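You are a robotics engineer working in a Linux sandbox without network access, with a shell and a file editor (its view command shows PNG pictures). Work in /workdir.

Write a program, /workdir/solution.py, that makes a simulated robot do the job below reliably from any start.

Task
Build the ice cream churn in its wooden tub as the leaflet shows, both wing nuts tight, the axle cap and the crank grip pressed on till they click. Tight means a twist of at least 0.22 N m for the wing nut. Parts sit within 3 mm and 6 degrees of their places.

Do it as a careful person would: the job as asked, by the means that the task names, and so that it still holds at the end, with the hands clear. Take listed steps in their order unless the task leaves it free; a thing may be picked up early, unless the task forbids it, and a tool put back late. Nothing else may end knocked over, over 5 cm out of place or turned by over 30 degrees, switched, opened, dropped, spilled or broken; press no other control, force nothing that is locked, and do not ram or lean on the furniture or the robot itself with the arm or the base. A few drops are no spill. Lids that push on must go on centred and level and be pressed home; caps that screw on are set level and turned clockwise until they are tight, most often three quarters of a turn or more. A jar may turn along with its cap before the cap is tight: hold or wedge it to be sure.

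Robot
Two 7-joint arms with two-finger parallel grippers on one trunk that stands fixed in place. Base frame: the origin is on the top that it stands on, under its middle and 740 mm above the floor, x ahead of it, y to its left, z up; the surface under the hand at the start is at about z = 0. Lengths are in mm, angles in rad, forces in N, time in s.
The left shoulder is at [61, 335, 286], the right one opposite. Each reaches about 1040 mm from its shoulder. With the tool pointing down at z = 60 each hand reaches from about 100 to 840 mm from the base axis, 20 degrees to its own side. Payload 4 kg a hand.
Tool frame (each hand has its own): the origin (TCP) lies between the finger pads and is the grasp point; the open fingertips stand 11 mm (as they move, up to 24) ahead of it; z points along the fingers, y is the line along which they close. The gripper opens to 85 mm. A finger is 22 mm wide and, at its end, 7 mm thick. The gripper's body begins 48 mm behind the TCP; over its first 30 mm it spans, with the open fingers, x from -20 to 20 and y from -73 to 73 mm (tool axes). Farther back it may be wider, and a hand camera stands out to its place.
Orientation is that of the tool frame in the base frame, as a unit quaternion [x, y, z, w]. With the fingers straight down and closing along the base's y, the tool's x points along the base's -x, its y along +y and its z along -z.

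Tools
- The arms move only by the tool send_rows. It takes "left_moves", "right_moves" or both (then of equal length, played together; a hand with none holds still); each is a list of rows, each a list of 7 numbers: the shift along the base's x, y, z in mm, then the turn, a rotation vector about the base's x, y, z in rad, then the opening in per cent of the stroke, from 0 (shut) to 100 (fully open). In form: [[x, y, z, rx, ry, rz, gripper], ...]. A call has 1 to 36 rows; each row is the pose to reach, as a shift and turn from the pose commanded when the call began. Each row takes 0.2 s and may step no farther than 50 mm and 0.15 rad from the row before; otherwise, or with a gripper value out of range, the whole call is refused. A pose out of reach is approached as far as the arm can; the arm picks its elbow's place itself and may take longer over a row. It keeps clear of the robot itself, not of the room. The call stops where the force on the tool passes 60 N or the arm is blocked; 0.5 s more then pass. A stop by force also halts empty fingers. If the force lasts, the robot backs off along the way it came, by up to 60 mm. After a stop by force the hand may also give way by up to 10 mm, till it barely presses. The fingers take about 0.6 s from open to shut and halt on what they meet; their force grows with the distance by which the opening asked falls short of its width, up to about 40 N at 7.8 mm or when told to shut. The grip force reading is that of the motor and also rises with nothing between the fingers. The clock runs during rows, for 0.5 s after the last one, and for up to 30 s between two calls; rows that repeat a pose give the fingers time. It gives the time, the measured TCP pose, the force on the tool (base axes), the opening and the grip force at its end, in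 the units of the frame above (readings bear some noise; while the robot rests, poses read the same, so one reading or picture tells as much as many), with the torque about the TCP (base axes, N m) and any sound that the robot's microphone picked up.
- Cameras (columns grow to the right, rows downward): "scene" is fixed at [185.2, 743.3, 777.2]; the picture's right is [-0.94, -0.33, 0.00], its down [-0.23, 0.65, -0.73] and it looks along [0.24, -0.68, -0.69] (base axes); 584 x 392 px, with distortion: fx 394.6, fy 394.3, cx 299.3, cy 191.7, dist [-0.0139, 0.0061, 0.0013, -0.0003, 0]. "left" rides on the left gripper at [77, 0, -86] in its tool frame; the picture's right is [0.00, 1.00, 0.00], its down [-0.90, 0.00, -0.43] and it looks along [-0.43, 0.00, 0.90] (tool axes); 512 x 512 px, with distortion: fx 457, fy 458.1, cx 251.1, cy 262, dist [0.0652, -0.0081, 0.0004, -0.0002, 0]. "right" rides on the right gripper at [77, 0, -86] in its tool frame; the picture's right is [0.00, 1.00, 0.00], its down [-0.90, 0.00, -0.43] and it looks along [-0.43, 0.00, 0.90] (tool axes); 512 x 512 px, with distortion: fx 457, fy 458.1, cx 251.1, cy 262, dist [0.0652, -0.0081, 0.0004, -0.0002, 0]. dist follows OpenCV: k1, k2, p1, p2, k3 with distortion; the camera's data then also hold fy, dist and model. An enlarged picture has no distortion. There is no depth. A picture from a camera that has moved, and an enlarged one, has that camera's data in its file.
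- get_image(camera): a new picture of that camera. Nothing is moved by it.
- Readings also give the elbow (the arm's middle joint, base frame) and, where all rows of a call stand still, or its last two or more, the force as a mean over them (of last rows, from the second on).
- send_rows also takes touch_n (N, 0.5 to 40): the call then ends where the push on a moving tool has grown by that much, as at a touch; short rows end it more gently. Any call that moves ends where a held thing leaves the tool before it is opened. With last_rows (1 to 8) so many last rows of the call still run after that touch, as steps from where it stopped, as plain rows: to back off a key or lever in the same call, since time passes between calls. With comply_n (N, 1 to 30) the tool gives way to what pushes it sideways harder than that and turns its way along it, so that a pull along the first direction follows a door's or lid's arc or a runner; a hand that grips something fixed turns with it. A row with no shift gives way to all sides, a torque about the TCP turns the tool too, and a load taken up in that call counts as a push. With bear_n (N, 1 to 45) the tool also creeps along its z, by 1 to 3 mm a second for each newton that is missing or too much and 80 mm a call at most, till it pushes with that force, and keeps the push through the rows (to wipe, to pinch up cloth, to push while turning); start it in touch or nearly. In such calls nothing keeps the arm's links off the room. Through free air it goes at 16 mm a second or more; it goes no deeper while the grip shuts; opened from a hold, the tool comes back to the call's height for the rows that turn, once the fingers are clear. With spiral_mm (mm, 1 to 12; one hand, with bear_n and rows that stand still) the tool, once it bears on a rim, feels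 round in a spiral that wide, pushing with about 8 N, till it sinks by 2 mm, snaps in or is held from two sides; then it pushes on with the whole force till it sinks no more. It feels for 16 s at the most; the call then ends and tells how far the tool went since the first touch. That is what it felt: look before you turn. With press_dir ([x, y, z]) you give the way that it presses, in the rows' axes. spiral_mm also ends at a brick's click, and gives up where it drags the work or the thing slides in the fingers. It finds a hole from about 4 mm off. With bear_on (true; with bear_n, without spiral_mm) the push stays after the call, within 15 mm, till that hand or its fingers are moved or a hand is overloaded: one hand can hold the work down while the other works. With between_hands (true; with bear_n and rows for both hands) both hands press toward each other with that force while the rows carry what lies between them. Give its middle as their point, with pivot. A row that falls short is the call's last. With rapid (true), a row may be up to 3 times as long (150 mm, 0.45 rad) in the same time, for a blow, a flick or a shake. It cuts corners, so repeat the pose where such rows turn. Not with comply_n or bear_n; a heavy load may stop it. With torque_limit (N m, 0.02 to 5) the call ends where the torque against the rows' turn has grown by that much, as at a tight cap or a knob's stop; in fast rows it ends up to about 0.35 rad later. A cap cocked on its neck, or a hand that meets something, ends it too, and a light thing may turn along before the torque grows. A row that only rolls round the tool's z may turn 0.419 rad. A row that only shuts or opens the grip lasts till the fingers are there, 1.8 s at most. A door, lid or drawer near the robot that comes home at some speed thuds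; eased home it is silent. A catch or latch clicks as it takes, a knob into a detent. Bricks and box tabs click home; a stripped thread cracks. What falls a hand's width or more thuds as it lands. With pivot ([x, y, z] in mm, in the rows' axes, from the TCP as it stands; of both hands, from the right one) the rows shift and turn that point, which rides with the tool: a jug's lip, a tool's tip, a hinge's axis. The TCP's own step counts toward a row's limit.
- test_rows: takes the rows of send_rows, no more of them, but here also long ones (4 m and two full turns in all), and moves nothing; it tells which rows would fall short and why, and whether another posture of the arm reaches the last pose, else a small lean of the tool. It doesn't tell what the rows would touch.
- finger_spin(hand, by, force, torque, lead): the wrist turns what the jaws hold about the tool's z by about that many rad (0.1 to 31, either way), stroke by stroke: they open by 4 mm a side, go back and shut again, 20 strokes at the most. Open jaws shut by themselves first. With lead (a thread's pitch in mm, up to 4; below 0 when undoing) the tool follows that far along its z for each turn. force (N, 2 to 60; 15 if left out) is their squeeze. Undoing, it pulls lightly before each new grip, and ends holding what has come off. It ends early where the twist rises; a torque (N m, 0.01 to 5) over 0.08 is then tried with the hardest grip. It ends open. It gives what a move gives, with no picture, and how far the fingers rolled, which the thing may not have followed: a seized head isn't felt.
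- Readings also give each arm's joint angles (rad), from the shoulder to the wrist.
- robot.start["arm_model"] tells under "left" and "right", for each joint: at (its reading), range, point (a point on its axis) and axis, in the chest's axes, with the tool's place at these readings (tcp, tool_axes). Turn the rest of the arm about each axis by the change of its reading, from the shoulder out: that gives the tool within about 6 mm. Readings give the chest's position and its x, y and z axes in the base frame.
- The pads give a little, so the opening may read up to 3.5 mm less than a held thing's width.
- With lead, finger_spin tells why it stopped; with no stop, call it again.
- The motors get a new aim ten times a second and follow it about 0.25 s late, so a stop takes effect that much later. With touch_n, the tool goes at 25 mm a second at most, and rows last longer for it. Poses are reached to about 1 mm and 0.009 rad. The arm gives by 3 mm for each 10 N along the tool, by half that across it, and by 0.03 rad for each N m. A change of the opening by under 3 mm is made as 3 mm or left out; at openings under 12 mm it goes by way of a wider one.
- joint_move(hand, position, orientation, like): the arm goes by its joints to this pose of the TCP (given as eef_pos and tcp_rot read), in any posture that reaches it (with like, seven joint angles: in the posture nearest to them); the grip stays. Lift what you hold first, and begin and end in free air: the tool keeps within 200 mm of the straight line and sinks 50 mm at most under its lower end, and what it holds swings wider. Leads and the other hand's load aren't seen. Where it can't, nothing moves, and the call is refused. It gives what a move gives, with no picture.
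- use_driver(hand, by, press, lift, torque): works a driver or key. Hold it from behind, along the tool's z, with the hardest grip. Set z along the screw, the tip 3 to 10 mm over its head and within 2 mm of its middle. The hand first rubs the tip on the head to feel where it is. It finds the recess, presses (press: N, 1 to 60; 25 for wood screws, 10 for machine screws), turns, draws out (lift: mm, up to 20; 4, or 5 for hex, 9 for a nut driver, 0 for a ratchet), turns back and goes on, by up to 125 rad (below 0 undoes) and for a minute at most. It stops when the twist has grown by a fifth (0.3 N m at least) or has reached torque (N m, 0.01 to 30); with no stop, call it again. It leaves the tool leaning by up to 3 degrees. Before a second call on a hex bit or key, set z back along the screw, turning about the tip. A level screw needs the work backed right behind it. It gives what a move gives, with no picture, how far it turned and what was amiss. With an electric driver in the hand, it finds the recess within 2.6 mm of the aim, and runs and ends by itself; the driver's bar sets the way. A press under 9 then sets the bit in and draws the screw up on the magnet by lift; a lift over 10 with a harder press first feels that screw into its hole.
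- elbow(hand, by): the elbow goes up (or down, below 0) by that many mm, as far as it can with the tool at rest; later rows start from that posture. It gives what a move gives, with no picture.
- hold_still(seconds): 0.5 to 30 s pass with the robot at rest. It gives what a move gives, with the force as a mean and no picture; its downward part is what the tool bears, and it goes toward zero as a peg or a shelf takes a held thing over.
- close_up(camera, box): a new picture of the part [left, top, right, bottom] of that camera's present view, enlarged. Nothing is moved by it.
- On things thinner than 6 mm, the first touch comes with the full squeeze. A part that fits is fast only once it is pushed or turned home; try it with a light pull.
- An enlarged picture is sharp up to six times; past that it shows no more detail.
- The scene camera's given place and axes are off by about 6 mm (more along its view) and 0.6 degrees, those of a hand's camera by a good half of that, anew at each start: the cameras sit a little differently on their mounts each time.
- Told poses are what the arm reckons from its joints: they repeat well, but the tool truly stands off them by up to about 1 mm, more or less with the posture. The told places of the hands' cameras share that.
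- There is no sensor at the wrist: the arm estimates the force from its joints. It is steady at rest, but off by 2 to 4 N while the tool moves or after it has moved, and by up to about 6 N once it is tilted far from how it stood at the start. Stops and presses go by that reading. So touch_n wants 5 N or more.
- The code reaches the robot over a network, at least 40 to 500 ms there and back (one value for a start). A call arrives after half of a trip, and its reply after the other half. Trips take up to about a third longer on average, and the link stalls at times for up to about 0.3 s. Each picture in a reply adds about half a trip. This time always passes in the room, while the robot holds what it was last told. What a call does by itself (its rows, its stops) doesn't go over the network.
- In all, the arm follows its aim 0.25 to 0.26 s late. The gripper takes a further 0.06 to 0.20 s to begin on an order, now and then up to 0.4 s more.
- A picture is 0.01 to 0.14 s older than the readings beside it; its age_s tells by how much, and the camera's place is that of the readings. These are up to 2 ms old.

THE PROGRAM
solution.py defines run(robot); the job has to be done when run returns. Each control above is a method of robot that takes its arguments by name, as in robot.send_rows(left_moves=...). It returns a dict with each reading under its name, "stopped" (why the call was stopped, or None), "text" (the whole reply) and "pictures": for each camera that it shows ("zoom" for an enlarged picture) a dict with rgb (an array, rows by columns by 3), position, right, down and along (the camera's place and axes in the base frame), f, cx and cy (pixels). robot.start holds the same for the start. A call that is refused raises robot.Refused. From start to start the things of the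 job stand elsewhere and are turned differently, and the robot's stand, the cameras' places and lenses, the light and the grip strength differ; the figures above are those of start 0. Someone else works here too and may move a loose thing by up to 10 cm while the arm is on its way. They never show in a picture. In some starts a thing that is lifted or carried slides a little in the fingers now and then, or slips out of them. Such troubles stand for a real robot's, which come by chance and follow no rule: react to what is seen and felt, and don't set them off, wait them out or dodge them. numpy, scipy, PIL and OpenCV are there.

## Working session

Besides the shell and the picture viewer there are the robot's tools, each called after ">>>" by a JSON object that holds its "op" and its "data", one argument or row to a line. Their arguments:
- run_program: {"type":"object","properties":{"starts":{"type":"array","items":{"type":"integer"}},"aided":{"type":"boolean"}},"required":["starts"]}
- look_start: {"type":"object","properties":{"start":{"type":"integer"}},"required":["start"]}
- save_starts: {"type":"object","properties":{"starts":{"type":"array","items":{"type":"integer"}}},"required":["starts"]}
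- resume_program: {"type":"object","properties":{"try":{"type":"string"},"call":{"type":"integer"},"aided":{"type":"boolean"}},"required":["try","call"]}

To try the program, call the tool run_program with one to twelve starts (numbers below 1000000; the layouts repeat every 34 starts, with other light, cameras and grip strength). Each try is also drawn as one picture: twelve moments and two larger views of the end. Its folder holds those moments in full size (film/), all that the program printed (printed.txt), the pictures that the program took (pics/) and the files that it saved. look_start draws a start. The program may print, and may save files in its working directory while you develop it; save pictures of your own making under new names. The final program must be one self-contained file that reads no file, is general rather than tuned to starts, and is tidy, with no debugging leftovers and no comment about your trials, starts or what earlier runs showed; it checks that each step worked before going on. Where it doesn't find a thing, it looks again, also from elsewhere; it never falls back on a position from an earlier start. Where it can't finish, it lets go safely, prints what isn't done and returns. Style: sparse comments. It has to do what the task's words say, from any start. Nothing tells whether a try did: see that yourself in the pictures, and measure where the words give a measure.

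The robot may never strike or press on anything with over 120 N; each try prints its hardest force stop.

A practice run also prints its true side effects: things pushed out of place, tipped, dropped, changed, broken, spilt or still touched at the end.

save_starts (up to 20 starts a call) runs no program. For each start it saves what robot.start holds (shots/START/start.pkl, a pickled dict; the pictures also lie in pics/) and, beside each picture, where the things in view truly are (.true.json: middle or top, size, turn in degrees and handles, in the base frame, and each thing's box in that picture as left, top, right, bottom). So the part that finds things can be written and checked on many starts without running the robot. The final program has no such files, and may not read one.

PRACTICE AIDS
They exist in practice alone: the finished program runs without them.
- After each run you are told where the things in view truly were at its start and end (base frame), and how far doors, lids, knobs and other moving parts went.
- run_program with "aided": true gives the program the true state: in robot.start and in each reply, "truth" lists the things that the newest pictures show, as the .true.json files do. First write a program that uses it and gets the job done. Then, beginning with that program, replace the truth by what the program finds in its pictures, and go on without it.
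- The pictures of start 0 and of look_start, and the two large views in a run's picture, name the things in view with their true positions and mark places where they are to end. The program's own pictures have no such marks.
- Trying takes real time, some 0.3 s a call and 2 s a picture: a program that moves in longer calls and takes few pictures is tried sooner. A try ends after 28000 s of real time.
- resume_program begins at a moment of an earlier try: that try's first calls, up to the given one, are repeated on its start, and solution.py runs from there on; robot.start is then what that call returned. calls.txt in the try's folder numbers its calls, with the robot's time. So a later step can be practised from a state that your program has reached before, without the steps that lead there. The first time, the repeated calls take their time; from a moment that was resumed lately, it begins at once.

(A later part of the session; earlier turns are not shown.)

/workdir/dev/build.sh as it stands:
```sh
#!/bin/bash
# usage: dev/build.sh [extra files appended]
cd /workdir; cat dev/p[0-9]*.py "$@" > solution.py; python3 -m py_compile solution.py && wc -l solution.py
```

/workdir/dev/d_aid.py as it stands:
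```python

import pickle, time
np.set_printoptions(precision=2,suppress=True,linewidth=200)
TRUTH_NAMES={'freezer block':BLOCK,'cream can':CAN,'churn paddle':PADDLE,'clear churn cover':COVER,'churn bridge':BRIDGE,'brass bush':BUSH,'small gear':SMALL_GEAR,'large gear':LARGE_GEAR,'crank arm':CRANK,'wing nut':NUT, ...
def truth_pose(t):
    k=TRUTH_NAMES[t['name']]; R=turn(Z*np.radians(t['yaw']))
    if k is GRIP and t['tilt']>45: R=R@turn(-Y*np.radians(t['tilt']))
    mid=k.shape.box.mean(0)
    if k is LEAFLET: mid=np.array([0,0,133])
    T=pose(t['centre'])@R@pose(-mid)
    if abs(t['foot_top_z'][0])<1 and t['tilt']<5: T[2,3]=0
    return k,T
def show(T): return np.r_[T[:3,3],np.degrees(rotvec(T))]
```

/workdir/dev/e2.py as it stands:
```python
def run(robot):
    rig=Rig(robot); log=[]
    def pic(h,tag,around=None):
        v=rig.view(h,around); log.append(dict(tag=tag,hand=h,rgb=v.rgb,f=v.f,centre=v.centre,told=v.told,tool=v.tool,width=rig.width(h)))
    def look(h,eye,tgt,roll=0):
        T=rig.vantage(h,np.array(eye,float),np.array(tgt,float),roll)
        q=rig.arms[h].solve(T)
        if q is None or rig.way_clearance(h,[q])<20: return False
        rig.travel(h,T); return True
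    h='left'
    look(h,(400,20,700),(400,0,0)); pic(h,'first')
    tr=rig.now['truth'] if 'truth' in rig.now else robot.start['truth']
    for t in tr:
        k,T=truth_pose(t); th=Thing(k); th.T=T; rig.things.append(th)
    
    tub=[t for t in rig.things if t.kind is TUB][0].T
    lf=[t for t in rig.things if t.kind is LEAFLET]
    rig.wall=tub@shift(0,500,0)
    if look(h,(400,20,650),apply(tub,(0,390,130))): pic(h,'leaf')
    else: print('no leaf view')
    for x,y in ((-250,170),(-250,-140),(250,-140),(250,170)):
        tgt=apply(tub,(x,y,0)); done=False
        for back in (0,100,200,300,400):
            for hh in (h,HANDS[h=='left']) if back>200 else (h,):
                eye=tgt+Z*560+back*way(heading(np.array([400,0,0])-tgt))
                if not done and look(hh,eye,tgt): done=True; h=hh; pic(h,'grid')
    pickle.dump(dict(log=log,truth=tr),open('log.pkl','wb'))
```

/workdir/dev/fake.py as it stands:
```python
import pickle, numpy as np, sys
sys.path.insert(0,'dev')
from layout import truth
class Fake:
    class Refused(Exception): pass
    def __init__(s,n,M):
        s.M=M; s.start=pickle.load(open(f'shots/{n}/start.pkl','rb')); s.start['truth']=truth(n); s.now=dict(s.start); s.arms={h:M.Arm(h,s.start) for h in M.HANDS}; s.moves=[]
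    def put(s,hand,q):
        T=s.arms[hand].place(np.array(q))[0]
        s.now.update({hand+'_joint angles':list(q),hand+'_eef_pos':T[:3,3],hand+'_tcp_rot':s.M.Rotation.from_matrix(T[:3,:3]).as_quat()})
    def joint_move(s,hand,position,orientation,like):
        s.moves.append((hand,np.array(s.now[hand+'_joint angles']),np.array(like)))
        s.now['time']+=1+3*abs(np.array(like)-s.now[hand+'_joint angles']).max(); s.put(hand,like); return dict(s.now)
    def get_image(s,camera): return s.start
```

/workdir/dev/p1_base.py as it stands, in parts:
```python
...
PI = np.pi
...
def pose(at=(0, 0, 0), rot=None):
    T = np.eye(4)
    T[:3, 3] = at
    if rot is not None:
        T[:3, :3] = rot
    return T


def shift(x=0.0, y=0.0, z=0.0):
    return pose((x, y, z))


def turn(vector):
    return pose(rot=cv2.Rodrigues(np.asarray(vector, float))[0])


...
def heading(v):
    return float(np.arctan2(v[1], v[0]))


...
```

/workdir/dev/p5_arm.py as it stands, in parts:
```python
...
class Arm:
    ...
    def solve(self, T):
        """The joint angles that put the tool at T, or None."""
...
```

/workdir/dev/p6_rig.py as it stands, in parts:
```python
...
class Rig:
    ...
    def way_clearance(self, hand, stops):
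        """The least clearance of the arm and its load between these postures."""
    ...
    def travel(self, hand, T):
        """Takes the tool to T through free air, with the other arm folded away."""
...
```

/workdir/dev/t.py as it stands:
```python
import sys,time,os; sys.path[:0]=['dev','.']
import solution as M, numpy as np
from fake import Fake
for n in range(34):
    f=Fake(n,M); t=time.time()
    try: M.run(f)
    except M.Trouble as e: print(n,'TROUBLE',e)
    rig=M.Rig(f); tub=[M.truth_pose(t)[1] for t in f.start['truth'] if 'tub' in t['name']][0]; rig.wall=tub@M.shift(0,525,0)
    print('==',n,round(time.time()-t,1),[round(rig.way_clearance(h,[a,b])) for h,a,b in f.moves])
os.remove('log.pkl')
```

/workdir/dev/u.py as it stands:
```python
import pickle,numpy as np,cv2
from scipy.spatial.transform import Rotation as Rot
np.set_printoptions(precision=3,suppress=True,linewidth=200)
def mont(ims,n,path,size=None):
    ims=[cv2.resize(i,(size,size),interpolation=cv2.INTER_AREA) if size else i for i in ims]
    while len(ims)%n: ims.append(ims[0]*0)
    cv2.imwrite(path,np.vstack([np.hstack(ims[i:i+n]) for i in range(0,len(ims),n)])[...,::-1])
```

>>> {"op": "run_program", "data": {
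  "starts": [2,5,6,12,17,21,25,28],
  "aided": true
}}

```text
start 2: the program crashed; ended at 13 s after 4 calls; force stops 0; side effects: none; picture: runs/009_start2/film.png
truly, at the start (base frame, mm): freezer block middle [237.0, 223.0, 66.0], turned -135.0 degrees; freezer block middle [538.0, 265.0, 66.0], turned 172.0 degrees; cream can middle [488.0, 144.0, 64.0], turned 0.0 degrees; churn paddle middle [288.0, -155.0, 86.0], turned -67.0 degrees; clear churn cover middle [219.0, 359.0, 11.0], turned 178.0 degrees; churn bridge middle [511.0, -290.0, 26.0], turned -88.0 degrees; brass bush middle [354.0, 273.0, 9.0], turned 154.0 degrees; small gear middle [328.0, 372.0, 5.0], turned -15.0 degrees; large gear middle [133.0, -241.0, 11.0], turned -98.0 degrees; crank arm middle [403.0, -248.0, 15.0], turned -89.0 degrees; wing nut middle [413.0, 287.0, 9.0], turned -54.0 degrees; wing nut middle [100.0, 195.0, 9.0], turned -142.0 degrees; axle cap middle [53.0, -94.0, 8.0], turned -99.0 degrees; wooden crank grip middle [301.0, -300.0, 12.0], turned 72.0 degrees; churn tub middle [295.0, 50.0, 90.0], turned -90.0 degrees; leaflet middle [697.0, 66.0, 133.0], turned -90.0 degrees
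truly, at the end (base frame, mm): freezer block middle [237.0, 223.0, 66.0], turned -135.0 degrees; freezer block middle [538.0, 265.0, 66.0], turned 172.0 degrees; cream can middle [488.0, 144.0, 64.0], turned 0.0 degrees; churn paddle middle [288.0, -155.0, 86.0], turned -67.0 degrees; clear churn cover middle [219.0, 359.0, 11.0], turned 178.0 degrees; churn bridge middle [511.0, -290.0, 26.0], turned -88.0 degrees; brass bush middle [354.0, 273.0, 9.0], turned 154.0 degrees; small gear middle [328.0, 372.0, 5.0], turned -15.0 degrees; large gear middle [133.0, -241.0, 11.0], turned -98.0 degrees; crank arm middle [403.0, -248.0, 15.0], turned -89.0 degrees; wing nut middle [413.0, 287.0, 9.0], turned -54.0 degrees; wing nut middle [100.0, 195.0, 9.0], turned -142.0 degrees; axle cap middle [53.0, -94.0, 8.0], turned -99.0 degrees; wooden crank grip middle [301.0, -300.0, 12.0], turned 72.0 degrees
Traceback (most recent call last):
  File "solution.py", line 849, in run
    tub=[t for t in rig.things if t.kind is TUB][0].T
        ~~~~~~~~~~~~~~~~~~~~~~~~~~~~~~~~~~~~~~~~^^^
IndexError: list index out of range

start 5: the program crashed; ended at 13 s after 4 calls; force stops 0; side effects: none; picture: runs/009_start5/film.png
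truly, at the start (base frame, mm): freezer block middle [764.0, -225.0, 66.0], turned -178.0 degrees; freezer block middle [564.0, -219.0, 66.0], turned -25.0 degrees; cream can middle [792.0, -67.0, 64.0], turned 174.0 degrees; churn paddle middle [354.0, -15.0, 86.0], turned -175.0 degrees; clear churn cover middle [950.0, 63.0, 11.0], turned -130.0 degrees; churn bridge middle [242.0, -236.0, 26.0], turned -175.0 degrees; brass bush middle [681.0, -167.0, 9.0], turned -169.0 degrees; small gear middle [741.0, 44.0, 5.0], turned 50.0 degrees; large gear middle [237.0, 52.0, 11.0], turned -147.0 degrees; crank arm middle [240.0, 248.0, 15.0], turned 117.0 degrees; wing nut middle [693.0, -227.0, 9.0], turned 88.0 degrees; wing nut middle [227.0, -135.0, 9.0], turned -104.0 degrees; axle cap middle [353.0, 66.0, 8.0], turned -121.0 degrees; wooden crank grip middle [133.0, -12.0, 12.0], turned -100.0 degrees; churn tub middle [550.0, 5.0, 90.0], turned -180.0 degrees; leaflet middle [578.0, -384.0, 133.0], turned 179.0 degrees
truly, at the end (base frame, mm): freezer block middle [764.0, -225.0, 66.0], turned -178.0 degrees; freezer block middle [564.0, -219.0, 66.0], turned -25.0 degrees; cream can middle [792.0, -67.0, 64.0], turned 174.0 degrees; churn paddle middle [354.0, -15.0, 86.0], turned -175.0 degrees; clear churn cover middle [950.0, 63.0, 11.0], turned -130.0 degrees; churn bridge middle [242.0, -236.0, 26.0], turned -175.0 degrees; brass bush middle [681.0, -167.0, 9.0], turned -169.0 degrees; small gear middle [741.0, 44.0, 5.0], turned 50.0 degrees; large gear middle [237.0, 52.0, 11.0], turned -147.0 degrees; crank arm middle [240.0, 248.0, 15.0], turned 117.0 degrees; wing nut middle [693.0, -227.0, 9.0], turned 88.0 degrees; wing nut middle [227.0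, -135.0, 9.0], turned -104.0 degrees; axle cap middle [353.0, 66.0, 8.0], turned -121.0 degrees; wooden crank grip middle [133.0, -12.0, 12.0], turned -100.0 degrees
Traceback (most recent call last):
  File "solution.py", line 849, in run
    tub=[t for t in rig.things if t.kind is TUB][0].T
        ~~~~~~~~~~~~~~~~~~~~~~~~~~~~~~~~~~~~~~~~^^^
IndexError: list index out of range

start 6: the program crashed; ended at 13 s after 4 calls; force stops 0; side effects: none; picture: runs/009_start6/film.png
truly, at the start (base frame, mm): freezer block middle [105.0, 149.0, 66.0], turned -179.0 degrees; freezer block middle [161.0, 219.0, 66.0], turned 80.0 degrees; cream can middle [214.0, -44.0, 64.0], turned -56.0 degrees; churn paddle middle [511.0, -97.0, 86.0], turned 5.0 degrees; clear churn cover middle [81.0, -120.0, 11.0], turned -54.0 degrees; churn bridge middle [672.0, -337.0, 26.0], turned -68.0 degrees; brass bush middle [319.0, 107.0, 9.0], turned -148.0 degrees; small gear middle [194.0, -266.0, 5.0], turned 165.0 degrees; large gear middle [574.0, -475.0, 11.0], turned -14.0 degrees; crank arm middle [328.0, -477.0, 15.0], turned -140.0 degrees; wing nut middle [157.0, 93.0, 9.0], turned 102.0 degrees; axle cap middle [315.0, -585.0, 8.0], turned 90.0 degrees; wooden crank grip middle [491.0, -400.0, 12.0], turned -31.0 degrees; leaflet middle [548.0, 123.0, 133.0], turned -43.0 degrees; churn tub middle [350.0, -216.0, 90.0], turned -45.0 degrees
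truly, at the end (base frame, mm): freezer block middle [105.0, 149.0, 66.0], turned -179.0 degrees; freezer block middle [161.0, 219.0, 66.0], turned 80.0 degrees; cream can middle [214.0, -44.0, 64.0], turned -56.0 degrees; churn paddle middle [511.0, -97.0, 86.0], turned 5.0 degrees; clear churn cover middle [81.0, -120.0, 11.0], turned -54.0 degrees; churn bridge middle [672.0, -337.0, 26.0], turned -68.0 degrees; brass bush middle [319.0, 107.0, 9.0], turned -148.0 degrees; small gear middle [194.0, -266.0, 5.0], turned 165.0 degrees; large gear middle [574.0, -475.0, 11.0], turned -14.0 degrees; crank arm middle [328.0, -477.0, 15.0], turned -140.0 degrees; wing nut middle [157.0, 93.0, 9.0], turned 102.0 degrees; wing nut middle [493.0, -308.0, 9.0], turned -48.0 degrees; axle cap middle [315.0, -585.0, 8.0], turned 90.0 degrees; wooden crank grip middle [491.0, -400.0, 12.0], turned -31.0 degrees
Traceback (most recent call last):
  File "solution.py", line 849, in run
    tub=[t for t in rig.things if t.kind is TUB][0].T
        ~~~~~~~~~~~~~~~~~~~~~~~~~~~~~~~~~~~~~~~~^^^
IndexError: list index out of range

start 12: the program crashed; ended at 12 s after 4 calls; force stops 0; side effects: none; picture: runs/009_start12/film.png
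truly, at the start (base frame, mm): freezer block middle [182.0, 298.0, 66.0], turned -102.0 degrees; freezer block middle [447.0, 187.0, 66.0], turned 108.0 degrees; cream can middle [27.0, 161.0, 64.0], turned -3.0 degrees; churn paddle middle [361.0, -289.0, 86.0], turned -88.0 degrees; clear churn cover middle [285.0, 524.0, 11.0], turned 71.0 degrees; churn bridge middle [260.0, -185.0, 26.0], turned -3.0 degrees; brass bush middle [349.0, 306.0, 9.0], turned 123.0 degrees; small gear middle [481.0, 442.0, 5.0], turned 74.0 degrees; large gear middle [170.0, -337.0, 11.0], turned 12.0 degrees; crank arm middle [463.0, 65.0, 15.0], turned -69.0 degrees; wing nut middle [381.0, 215.0, 9.0], turned 162.0 degrees; wing nut middle [93.0, -38.0, 9.0], turned 56.0 degrees; axle cap middle [435.0, -16.0, 8.0], turned 159.0 degrees; wooden crank grip middle [125.0, -104.0, 12.0], turned 1.0 degrees; leaflet middle [628.0, 76.0, 133.0], turned -90.0 degrees; churn tub middle [245.0, 100.0, 90.0], turned -90.0 degrees
truly, at the end (base frame, mm): freezer block middle [182.0, 298.0, 66.0], turned -102.0 degrees; freezer block middle [447.0, 187.0, 66.0], turned 108.0 degrees; cream can middle [27.0, 161.0, 64.0], turned -3.0 degrees; churn paddle middle [361.0, -289.0, 86.0], turned -88.0 degrees; clear churn cover middle [285.0, 524.0, 11.0], turned 71.0 degrees; churn bridge middle [260.0, -185.0, 26.0], turned -3.0 degrees; brass bush middle [349.0, 306.0, 9.0], turned 123.0 degrees; small gear middle [481.0, 442.0, 5.0], turned 74.0 degrees; large gear middle [170.0, -337.0, 11.0], turned 12.0 degrees; crank arm middle [463.0, 65.0, 15.0], turned -69.0 degrees; wing nut middle [381.0, 215.0, 9.0], turned 162.0 degrees; wing nut middle [93.0, -38.0, 9.0], turned 56.0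 degrees; axle cap middle [435.0, -16.0, 8.0], turned 159.0 degrees; wooden crank grip middle [125.0, -104.0, 12.0], turned 1.0 degrees
Traceback (most recent call last):
  File "solution.py", line 849, in run
    tub=[t for t in rig.things if t.kind is TUB][0].T
        ~~~~~~~~~~~~~~~~~~~~~~~~~~~~~~~~~~~~~~~~^^^
IndexError: list index out of range

start 17: the program crashed; ended at 13 s after 4 calls; force stops 0; side effects: none; picture: runs/009_start17/film.png
truly, at the start (base frame, mm): freezer block middle [317.0, 245.0, 66.0], turned -97.0 degrees; freezer block middle [178.0, 84.0, 66.0], turned 131.0 degrees; cream can middle [530.0, -337.0, 64.0], turned 167.0 degrees; churn paddle middle [671.0, 160.0, 86.0], turned 89.0 degrees; clear churn cover middle [481.0, 129.0, 11.0], turned -121.0 degrees; churn bridge middle [916.0, 66.0, 26.0], turned 28.0 degrees; brass bush middle [273.0, -62.0, 9.0], turned -83.0 degrees; small gear middle [547.0, -211.0, 5.0], turned 55.0 degrees; large gear middle [985.0, -88.0, 11.0], turned 39.0 degrees; crank arm middle [872.0, -75.0, 15.0], turned -88.0 degrees; wing nut middle [650.0, 77.0, 9.0], turned 27.0 degrees; wing nut middle [723.0, -212.0, 9.0], turned -121.0 degrees; axle cap middle [668.0, -224.0, 8.0], turned -52.0 degrees; wooden crank grip middle [744.0, -339.0, 12.0], turned -116.0 degrees; churn tub middle [600.0, -55.0, 90.0], turned 0.0 degrees; leaflet middle [619.0, 334.0, 133.0], turned -1.0 degrees
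truly, at the end (base frame, mm): freezer block middle [317.0, 245.0, 66.0], turned -97.0 degrees; freezer block middle [178.0, 84.0, 66.0], turned 131.0 degrees; cream can middle [530.0, -337.0, 64.0], turned 167.0 degrees; churn paddle middle [671.0, 160.0, 86.0], turned 89.0 degrees; clear churn cover middle [481.0, 129.0, 11.0], turned -121.0 degrees; churn bridge middle [916.0, 66.0, 26.0], turned 28.0 degrees; brass bush middle [273.0, -62.0, 9.0], turned -83.0 degrees; small gear middle [547.0, -211.0, 5.0], turned 55.0 degrees; large gear middle [985.0, -88.0, 11.0], turned 39.0 degrees; crank arm middle [872.0, -75.0, 15.0], turned -88.0 degrees; wing nut middle [650.0, 77.0, 9.0], turned 27.0 degrees; wing nut middle [723.0, -212.0, 9.0], turned -121.0 degrees; axle cap middle [668.0, -224.0, 8.0], turned -52.0 degrees; wooden crank grip middle [744.0, -339.0, 12.0], turned -116.0 degrees
Traceback (most recent call last):
  File "solution.py", line 849, in run
    tub=[t for t in rig.things if t.kind is TUB][0].T
        ~~~~~~~~~~~~~~~~~~~~~~~~~~~~~~~~~~~~~~~~^^^
IndexError: list index out of range

start 21: the program crashed; ended at 13 s after 4 calls; force stops 0; side effects: none; picture: runs/009_start21/film.png
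truly, at the start (base frame, mm): freezer block middle [202.0, 126.0, 66.0], turned 176.0 degrees; freezer block middle [396.0, -135.0, 66.0], turned 125.0 degrees; cream can middle [317.0, 181.0, 64.0], turned -134.0 degrees; churn paddle middle [470.0, -243.0, 86.0], turned 3.0 degrees; clear churn cover middle [514.0, 187.0, 11.0], turned 156.0 degrees; churn bridge middle [339.0, -413.0, 26.0], turned 76.0 degrees; brass bush middle [388.0, 350.0, 9.0], turned 133.0 degrees; small gear middle [491.0, 337.0, 5.0], turned 56.0 degrees; large gear middle [62.0, -457.0, 11.0], turned 120.0 degrees; crank arm middle [206.0, -372.0, 15.0], turned -73.0 degrees; wing nut middle [385.0, 70.0, 9.0], turned -113.0 degrees; wing nut middle [91.0, -128.0, 9.0], turned 108.0 degrees; axle cap middle [452.0, -130.0, 8.0], turned -89.0 degrees; wooden crank grip middle [434.0, -442.0, 12.0], turned -162.0 degrees; leaflet middle [647.0, -107.0, 133.0], turned -91.0 degrees; churn tub middle [245.0, -100.0, 90.0], turned -90.0 degrees
truly, at the end (base frame, mm): freezer block middle [202.0, 126.0, 66.0], turned 176.0 degrees; freezer block middle [396.0, -135.0, 66.0], turned 125.0 degrees; cream can middle [317.0, 181.0, 64.0], turned -134.0 degrees; churn paddle middle [470.0, -243.0, 86.0], turned 3.0 degrees; clear churn cover middle [514.0, 187.0, 11.0], turned 156.0 degrees; churn bridge middle [339.0, -413.0, 26.0], turned 76.0 degrees; brass bush middle [388.0, 350.0, 9.0], turned 133.0 degrees; small gear middle [491.0, 337.0, 5.0], turned 56.0 degrees; large gear middle [62.0, -457.0, 11.0], turned 120.0 degrees; crank arm middle [206.0, -372.0, 15.0], turned -73.0 degrees; wing nut middle [385.0, 70.0, 9.0], turned -113.0 degrees; wing nut middle [91.0, -128.0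, 9.0], turned 108.0 degrees; axle cap middle [452.0, -130.0, 8.0], turned -89.0 degrees; wooden crank grip middle [434.0, -442.0, 12.0], turned -162.0 degrees
Traceback (most recent call last):
  File "solution.py", line 849, in run
    tub=[t for t in rig.things if t.kind is TUB][0].T
        ~~~~~~~~~~~~~~~~~~~~~~~~~~~~~~~~~~~~~~~~^^^
IndexError: list index out of range

start 25: the program crashed; ended at 14 s after 4 calls; force stops 0; side effects: none; picture: runs/009_start25/film.png
truly, at the start (base frame, mm): freezer block middle [419.0, 1.0, 66.0], turned -166.0 degrees; freezer block middle [389.0, 144.0, 66.0], turned -89.0 degrees; cream can middle [197.0, 33.0, 64.0], turned 128.0 degrees; churn paddle middle [659.0, -289.0, 86.0], turned 71.0 degrees; clear churn cover middle [213.0, 249.0, 11.0], turned -75.0 degrees; churn bridge middle [688.0, -168.0, 26.0], turned -53.0 degrees; brass bush middle [108.0, -19.0, 9.0], turned 43.0 degrees; small gear middle [162.0, -74.0, 5.0], turned 13.0 degrees; large gear middle [487.0, -511.0, 11.0], turned -12.0 degrees; crank arm middle [484.0, -277.0, 15.0], turned 144.0 degrees; wing nut middle [129.0, -162.0, 9.0], turned -161.0 degrees; wing nut middle [454.0, -379.0, 9.0], turned -140.0 degrees; axle cap middle [593.0, -388.0, 8.0], turned -10.0 degrees; wooden crank grip middle [506.0, -101.0, 12.0], turned -132.0 degrees; leaflet middle [654.0, 110.0, 133.0], turned -41.0 degrees; churn tub middle [350.0, -145.0, 90.0], turned -45.0 degrees
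truly, at the end (base frame, mm): freezer block middle [419.0, 1.0, 66.0], turned -166.0 degrees; freezer block middle [389.0, 144.0, 66.0], turned -89.0 degrees; cream can middle [197.0, 33.0, 64.0], turned 128.0 degrees; churn paddle middle [659.0, -289.0, 86.0], turned 71.0 degrees; clear churn cover middle [213.0, 249.0, 11.0], turned -75.0 degrees; churn bridge middle [688.0, -168.0, 26.0], turned -53.0 degrees; brass bush middle [108.0, -19.0, 9.0], turned 43.0 degrees; small gear middle [162.0, -74.0, 5.0], turned 13.0 degrees; large gear middle [487.0, -511.0, 11.0], turned -12.0 degrees; crank arm middle [484.0, -277.0, 15.0], turned 144.0 degrees; wing nut middle [129.0, -162.0, 9.0], turned -161.0 degrees; wing nut middle [454.0, -379.0, 9.0], turned -140.0 degrees; axle cap middle [593.0, -388.0, 8.0], turned -10.0 degrees; wooden crank grip middle [506.0, -101.0, 12.0], turned -132.0 degrees
Traceback (most recent call last):
  File "solution.py", line 849, in run
    tub=[t for t in rig.things if t.kind is TUB][0].T
        ~~~~~~~~~~~~~~~~~~~~~~~~~~~~~~~~~~~~~~~~^^^
IndexError: list index out of range

start 28: the program crashed; ended at 12 s after 4 calls; force stops 0; side effects: none; picture: runs/009_start28/film.png
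truly, at the start (base frame, mm): freezer block middle [264.0, 153.0, 66.0], turned 6.0 degrees; freezer block middle [215.0, 198.0, 66.0], turned 63.0 degrees; cream can middle [276.0, 4.0, 64.0], turned -65.0 degrees; churn paddle middle [497.0, -87.0, 86.0], turned 35.0 degrees; clear churn cover middle [80.0, 141.0, 11.0], turned -124.0 degrees; churn bridge middle [663.0, -315.0, 26.0], turned 125.0 degrees; brass bush middle [121.0, -183.0, 9.0], turned 162.0 degrees; small gear middle [458.0, 26.0, 5.0], turned -149.0 degrees; large gear middle [654.0, -479.0, 11.0], turned -2.0 degrees; crank arm middle [446.0, -430.0, 15.0], turned 104.0 degrees; wing nut middle [334.0, 108.0, 9.0], turned 46.0 degrees; wing nut middle [570.0, -379.0, 9.0], turned 133.0 degrees; axle cap middle [420.0, -561.0, 8.0], turned 44.0 degrees; wooden crank grip middle [756.0, -161.0, 12.0], turned 70.0 degrees; leaflet middle [605.0, 84.0, 133.0], turned -46.0 degrees; churn tub middle [350.0, -216.0, 90.0], turned -45.0 degrees
truly, at the end (base frame, mm): freezer block middle [264.0, 153.0, 66.0], turned 6.0 degrees; freezer block middle [215.0, 198.0, 66.0], turned 63.0 degrees; cream can middle [276.0, 4.0, 64.0], turned -65.0 degrees; churn paddle middle [497.0, -87.0, 86.0], turned 35.0 degrees; clear churn cover middle [80.0, 141.0, 11.0], turned -124.0 degrees; churn bridge middle [663.0, -315.0, 26.0], turned 125.0 degrees; brass bush middle [121.0, -183.0, 9.0], turned 162.0 degrees; small gear middle [458.0, 26.0, 5.0], turned -149.0 degrees; large gear middle [654.0, -479.0, 11.0], turned -2.0 degrees; crank arm middle [446.0, -430.0, 15.0], turned 104.0 degrees; wing nut middle [334.0, 108.0, 9.0], turned 46.0 degrees; wing nut middle [570.0, -379.0, 9.0], turned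 133.0 degrees; axle cap middle [420.0, -561.0, 8.0], turned 44.0 degrees; wooden crank grip middle [756.0, -161.0, 12.0], turned 70.0 degrees
Traceback (most recent call last):
  File "solution.py", line 849, in run
    tub=[t for t in rig.things if t.kind is TUB][0].T
        ~~~~~~~~~~~~~~~~~~~~~~~~~~~~~~~~~~~~~~~~^^^
IndexError: list index out of range
```

```bash
cd /workdir; ls -lt --time-style=full-iso runs | head -12
```

```text
total 56
drwxr-xr-x 4 agent agent 4096 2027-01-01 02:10:05.884347788 +0000 009_start17
drwxr-xr-x 4 agent agent 4096 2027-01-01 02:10:05.380347769 +0000 009_start5
drwxr-xr-x 4 agent agent 4096 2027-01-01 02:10:05.156347761 +0000 009_start12
drwxr-xr-x 4 agent agent 4096 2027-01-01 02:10:05.140347760 +0000 009_start21
drwxr-xr-x 4 agent agent 4096 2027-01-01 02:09:45.708347050 +0000 009_start28
drwxr-xr-x 4 agent agent 4096 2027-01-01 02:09:45.272347034 +0000 009_start25
drwxr-xr-x 4 agent agent 4096 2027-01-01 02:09:44.084346991 +0000 009_start6
drwxr-xr-x 4 agent agent 4096 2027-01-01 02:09:42.988346951 +0000 009_start2
drwxr-xr-x 4 agent agent 4096 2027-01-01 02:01:54.392329824 +0000 008_start0
drwxr-xr-x 4 agent agent 4096 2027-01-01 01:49:50.032303349 +0000 007_start0
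drwxr-xr-x 4 agent agent 4096 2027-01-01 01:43:12.692288827 +0000 006_start0
```

```bash
cd /workdir
python3 - <<'EOF'
s=open('dev/e2.py').read()
s=s.replace("tr=rig.now['truth'] if 'truth' in rig.now else robot.start['truth']","tr=robot.start['truth']")
s=s.replace("    pickle.dump(","""    h='left'
    base=heading(tub[:3,3]-rig.arms[h].root[:3,3])
    for r in (1.8,0,-1.8):
        T=pose(tub[:3,3]+Z*350)@turn(Z*(base+PI+r))@turn(Y*PI)@shift(40,0,0)
        q=rig.arms[h].solve(T)
        if q is None or rig.way_clearance(h,[q])<20: print('no cal',r); continue
        rig.travel(h,T); pic(h,'cal')
    pickle.dump(""")
open('dev/e2.py','w').write(s)
EOF
dev/build.sh dev/d_aid.py dev/e2.py; python3 dev/t.py | head -50 | cut -c1-100 | tr '\n' ';'
```

```text
867 solution.py
== 0 0.5 [60, 60, 60, 60, 60, 60, 60, 60, 60, 60, 60];== 1 0.4 [60, 60, 60, 60, 60, 60, 60, 60, 60, 60, 60];== 2 0.4 [60, 60, 60, 60, 60, 60, 60, 60, 60, 60, 60];== 3 0.5 [60, 60, 60, 60, 60, 60, 60, 60, 60, 60, 60];== 4 0.4 [60, 60, 60, 60, 60, 60, 60, 60, 60, 60, 60];no cal 0;== 5 0.4 [60, 60, 60, 60, 60, 60, 60, 60, 60, 60];no cal 0;== 6 0.3 [60, 60, 60, 60, 60, 60, 60, 60, 60, 60];== 7 0.4 [60, 60, 60, 60, 60, 60, 60, 60, 60, 60, 60];no cal 0;== 8 0.4 [26, 60, 60, 60, 60, 60, 60, 60, 60, 60];== 9 0.4 [60, 60, 60, 60, 60, 60, 60, 60, 60, 60, 60];== 10 0.4 [60, 60, 60, 60, 60, 60, 60, 60, 60, 60];== 11 0.4 [60, 60, 60, 60, 60, 60, 60, 60, 60, 60, 60];== 12 0.4 [60, 60, 60, 60, 60, 60, 60, 60, 60, 60, 60];no cal 0;== 13 0.4 [60, 60, 60, 60, 60, 60, 60, 60, 60, 60];== 14 0.4 [60, 60, 60, 60, 60, 60, 60, 60, 60, 60, 60];== 15 0.4 [60, 60, 60, 60, 60, 60, 60, 60, 60, 60, 60];no cal 0;== 16 0.4 [60, 60, 60, 60, 60, 60, 60, 60, 60, 60];no cal 1.8;no cal 0;no cal -1.8;== 17 0.3 [60, 60, 17, 60, 60, 60, 60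, 60];no cal 0;== 18 0.4 [60, 60, 56, 60, 60, 60, 60, 60, 60, 60];no cal 0;== 19 0.4 [60, 60, 13, 60, 60, 60, 60, 60, 60, 60];no cal 0;== 20 0.4 [60, 60, 60, 60, 60, 60, 60, 60, 60, 60];== 21 0.4 [60, 60, 60, 60, 60, 60, 58, 58, 60, 60, 60];== 22 0.4 [60, 60, 60, 60, 60, 60, 60, 60, 60, 60, 60];== 23 0.4 [60, 60, 60, 60, 60, 60, 60, 60, 60, 60, 60];no cal 0;== 24 0.4 [60, 60, 60, 60, 60, 60, 60, 60, 60, 60];== 25 0.4 [60, 60, 60, 60, 60, 60, 60, 60, 60, 60, 60];no cal 0;== 26 0.3 [60, 60, 60, 60, 60, 60, 60, 60, 60, 60];== 27 0.4 [60, 60, 60, 60, 60, 60, 60, 60, 60, 60, 60];no cal 0;== 28 0.3 [60, 60, 60, 60, 60, 60, 60, 60, 60, 60];== 29 0.4 [60, 60, 60, 60, 60, 60, 60, 60, 60, 60, 60];== 30 0.4 [60, 60, 60, 60, 60, 60, 60, 60, 60, 60, 60];== 31 0.4 [60, 60, 60, 60, 60, 60, 60, 60, 60, 60, 60];no cal 0;== 32 0.4 [60, 60, 60, 60, 60, 60, 60, 60, 60, 60];no cal 0;== 33 0.4 [60, 60, 60, 60, 60, 60, 60, 60, 60, 60];
```

>>> {"op": "run_program", "data": {
  "starts": [6,12,17,25],
  "aided": true
}}

```text
start 6: the program ran to its end; ended at 47 s after 18 calls; force stops 0; side effects: none; picture: runs/010_start6/film.png
truly, at the start (base frame, mm): freezer block middle [105.0, 149.0, 66.0], turned -179.0 degrees; freezer block middle [161.0, 219.0, 66.0], turned 80.0 degrees; cream can middle [214.0, -44.0, 64.0], turned -56.0 degrees; churn paddle middle [511.0, -97.0, 86.0], turned 5.0 degrees; clear churn cover middle [81.0, -120.0, 11.0], turned -54.0 degrees; churn bridge middle [672.0, -337.0, 26.0], turned -68.0 degrees; brass bush middle [319.0, 107.0, 9.0], turned -148.0 degrees; small gear middle [194.0, -266.0, 5.0], turned 165.0 degrees; large gear middle [574.0, -475.0, 11.0], turned -14.0 degrees; crank arm middle [328.0, -477.0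, 15.0], turned -140.0 degrees; wing nut middle [157.0, 93.0, 9.0], turned 102.0 degrees; axle cap middle [315.0, -585.0, 8.0], turned 90.0 degrees; wooden crank grip middle [491.0, -400.0, 12.0], turned -31.0 degrees; leaflet middle [548.0, 123.0, 133.0], turned -43.0 degrees; churn tub middle [350.0, -216.0, 90.0], turned -45.0 degrees
truly, at the end (base frame, mm): freezer block middle [105.0, 149.0, 66.0], turned -179.0 degrees; freezer block middle [161.0, 219.0, 66.0], turned 80.0 degrees; cream can middle [214.0, -44.0, 64.0], turned -56.0 degrees; churn paddle middle [511.0, -97.0, 86.0], turned 5.0 degrees; clear churn cover middle [81.0, -120.0, 11.0], turned -54.0 degrees; churn bridge middle [672.0, -337.0, 26.0], turned -68.0 degrees; brass bush middle [319.0, 107.0, 9.0], turned -148.0 degrees; small gear middle [194.0, -266.0, 5.0], turned 165.0 degrees; large gear middle [574.0, -475.0, 11.0], turned -14.0 degrees; crank arm middle [328.0, -477.0, 15.0], turned -140.0 degrees; wing nut middle [157.0, 93.0, 9.0], turned 102.0 degrees; axle cap middle [315.0, -585.0, 8.0], turned 90.0 degrees; wooden crank grip middle [491.0, -400.0, 12.0], turned -31.0 degrees; churn tub middle [350.0, -216.0, 90.0], turned -45.0 degrees
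no cal 0

start 12: the program ran to its end; ended at 44 s after 20 calls; force stops 0; side effects: none; picture: runs/010_start12/film.png
truly, at the start (base frame, mm): freezer block middle [182.0, 298.0, 66.0], turned -102.0 degrees; freezer block middle [447.0, 187.0, 66.0], turned 108.0 degrees; cream can middle [27.0, 161.0, 64.0], turned -3.0 degrees; churn paddle middle [361.0, -289.0, 86.0], turned -88.0 degrees; clear churn cover middle [285.0, 524.0, 11.0], turned 71.0 degrees; churn bridge middle [260.0, -185.0, 26.0], turned -3.0 degrees; brass bush middle [349.0, 306.0, 9.0], turned 123.0 degrees; small gear middle [481.0, 442.0, 5.0], turned 74.0 degrees; large gear middle [170.0, -337.0, 11.0], turned 12.0 degrees; crank arm middle [463.0, 65.0, 15.0], turned -69.0 degrees; wing nut middle [381.0, 215.0, 9.0], turned 162.0 degrees; wing nut middle [93.0, -38.0, 9.0], turned 56.0 degrees; axle cap middle [435.0, -16.0, 8.0], turned 159.0 degrees; wooden crank grip middle [125.0, -104.0, 12.0], turned 1.0 degrees; leaflet middle [628.0, 76.0, 133.0], turned -90.0 degrees; churn tub middle [245.0, 100.0, 90.0], turned -90.0 degrees
truly, at the end (base frame, mm): freezer block middle [182.0, 298.0, 66.0], turned -102.0 degrees; freezer block middle [447.0, 187.0, 66.0], turned 108.0 degrees; cream can middle [27.0, 161.0, 64.0], turned -3.0 degrees; churn paddle middle [361.0, -289.0, 86.0], turned -88.0 degrees; clear churn cover middle [285.0, 524.0, 11.0], turned 71.0 degrees; churn bridge middle [260.0, -185.0, 26.0], turned -3.0 degrees; brass bush middle [349.0, 306.0, 9.0], turned 123.0 degrees; small gear middle [481.0, 442.0, 5.0], turned 74.0 degrees; large gear middle [170.0, -337.0, 11.0], turned 12.0 degrees; crank arm middle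 [463.0, 65.0, 15.0], turned -69.0 degrees; wing nut middle [381.0, 215.0, 9.0], turned 162.0 degrees; wing nut middle [93.0, -38.0, 9.0], turned 56.0 degrees; axle cap middle [435.0, -16.0, 8.0], turned 159.0 degrees; wooden crank grip middle [125.0, -104.0, 12.0], turned 1.0 degrees; churn tub middle [245.0, 100.0, 90.0], turned -90.0 degrees

start 17: the program ran to its end; ended at 27 s after 14 calls; force stops 0; side effects: none; picture: runs/010_start17/film.png
truly, at the start (base frame, mm): freezer block middle [317.0, 245.0, 66.0], turned -97.0 degrees; freezer block middle [178.0, 84.0, 66.0], turned 131.0 degrees; cream can middle [530.0, -337.0, 64.0], turned 167.0 degrees; churn paddle middle [671.0, 160.0, 86.0], turned 89.0 degrees; clear churn cover middle [481.0, 129.0, 11.0], turned -121.0 degrees; churn bridge middle [916.0, 66.0, 26.0], turned 28.0 degrees; brass bush middle [273.0, -62.0, 9.0], turned -83.0 degrees; small gear middle [547.0, -211.0, 5.0], turned 55.0 degrees; large gear middle [985.0, -88.0, 11.0], turned 39.0 degrees; crank arm middle [872.0, -75.0, 15.0], turned -88.0 degrees; wing nut middle [650.0, 77.0, 9.0], turned 27.0 degrees; wing nut middle [723.0, -212.0, 9.0], turned -121.0 degrees; axle cap middle [668.0, -224.0, 8.0], turned -52.0 degrees; wooden crank grip middle [744.0, -339.0, 12.0], turned -116.0 degrees; churn tub middle [600.0, -55.0, 90.0], turned 0.0 degrees; leaflet middle [619.0, 334.0, 133.0], turned -1.0 degrees
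truly, at the end (base frame, mm): freezer block middle [317.0, 245.0, 66.0], turned -97.0 degrees; freezer block middle [178.0, 84.0, 66.0], turned 131.0 degrees; cream can middle [530.0, -337.0, 64.0], turned 167.0 degrees; churn paddle middle [671.0, 160.0, 86.0], turned 89.0 degrees; clear churn cover middle [481.0, 129.0, 11.0], turned -121.0 degrees; churn bridge middle [916.0, 66.0, 26.0], turned 28.0 degrees; brass bush middle [273.0, -62.0, 9.0], turned -83.0 degrees; small gear middle [547.0, -211.0, 5.0], turned 55.0 degrees; large gear middle [985.0, -88.0, 11.0], turned 39.0 degrees; crank arm middle [872.0, -75.0, 15.0], turned -88.0 degrees; wing nut middle [650.0, 77.0, 9.0], turned 27.0 degrees; wing nut middle [723.0, -212.0, 9.0], turned -121.0 degrees; axle cap middle [668.0, -224.0, 8.0], turned -52.0 degrees; wooden crank grip middle [744.0, -339.0, 12.0], turned -116.0 degrees; leaflet middle [619.0, 334.0, 133.0], turned -1.0 degrees
no cal 1.8
no cal 0
no cal -1.8

start 25: the program ran to its end; ended at 51 s after 20 calls; force stops 0; side effects: none; picture: runs/010_start25/film.png
truly, at the start (base frame, mm): freezer block middle [419.0, 1.0, 66.0], turned -166.0 degrees; freezer block middle [389.0, 144.0, 66.0], turned -89.0 degrees; cream can middle [197.0, 33.0, 64.0], turned 128.0 degrees; churn paddle middle [659.0, -289.0, 86.0], turned 71.0 degrees; clear churn cover middle [213.0, 249.0, 11.0], turned -75.0 degrees; churn bridge middle [688.0, -168.0, 26.0], turned -53.0 degrees; brass bush middle [108.0, -19.0, 9.0], turned 43.0 degrees; small gear middle [162.0, -74.0, 5.0], turned 13.0 degrees; large gear middle [487.0, -511.0, 11.0], turned -12.0 degrees; crank arm middle [484.0, -277.0, 15.0], turned 144.0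 degrees; wing nut middle [129.0, -162.0, 9.0], turned -161.0 degrees; wing nut middle [454.0, -379.0, 9.0], turned -140.0 degrees; axle cap middle [593.0, -388.0, 8.0], turned -10.0 degrees; wooden crank grip middle [506.0, -101.0, 12.0], turned -132.0 degrees; leaflet middle [654.0, 110.0, 133.0], turned -41.0 degrees; churn tub middle [350.0, -145.0, 90.0], turned -45.0 degrees
truly, at the end (base frame, mm): freezer block middle [419.0, 1.0, 66.0], turned -166.0 degrees; freezer block middle [389.0, 144.0, 66.0], turned -89.0 degrees; cream can middle [197.0, 33.0, 64.0], turned 128.0 degrees; churn paddle middle [659.0, -289.0, 86.0], turned 71.0 degrees; clear churn cover middle [213.0, 249.0, 11.0], turned -75.0 degrees; churn bridge middle [688.0, -168.0, 26.0], turned -53.0 degrees; brass bush middle [108.0, -19.0, 9.0], turned 43.0 degrees; small gear middle [162.0, -74.0, 5.0], turned 13.0 degrees; large gear middle [487.0, -511.0, 11.0], turned -12.0 degrees; crank arm middle [484.0, -277.0, 15.0], turned 144.0 degrees; wing nut middle [129.0, -162.0, 9.0], turned -161.0 degrees; wing nut middle [454.0, -379.0, 9.0], turned -140.0 degrees; axle cap middle [593.0, -388.0, 8.0], turned -10.0 degrees; wooden crank grip middle [506.0, -101.0, 12.0], turned -132.0 degrees; churn tub middle [350.0, -145.0, 90.0], turned -45.0 degrees
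```

```bash
cd /workdir; python3 -c "
import sys; sys.path.insert(0,'dev')
from u import *
ims=[]
for s in (6,12,17,25):
    L=pickle.load(open(f'runs/010_start{s}/log.pkl','rb'))['log']
    ims+=[l['rgb'] for l in L[:6]]
mont(ims,6,'pics/m.png',300)
"
```

```text
(no output)
```

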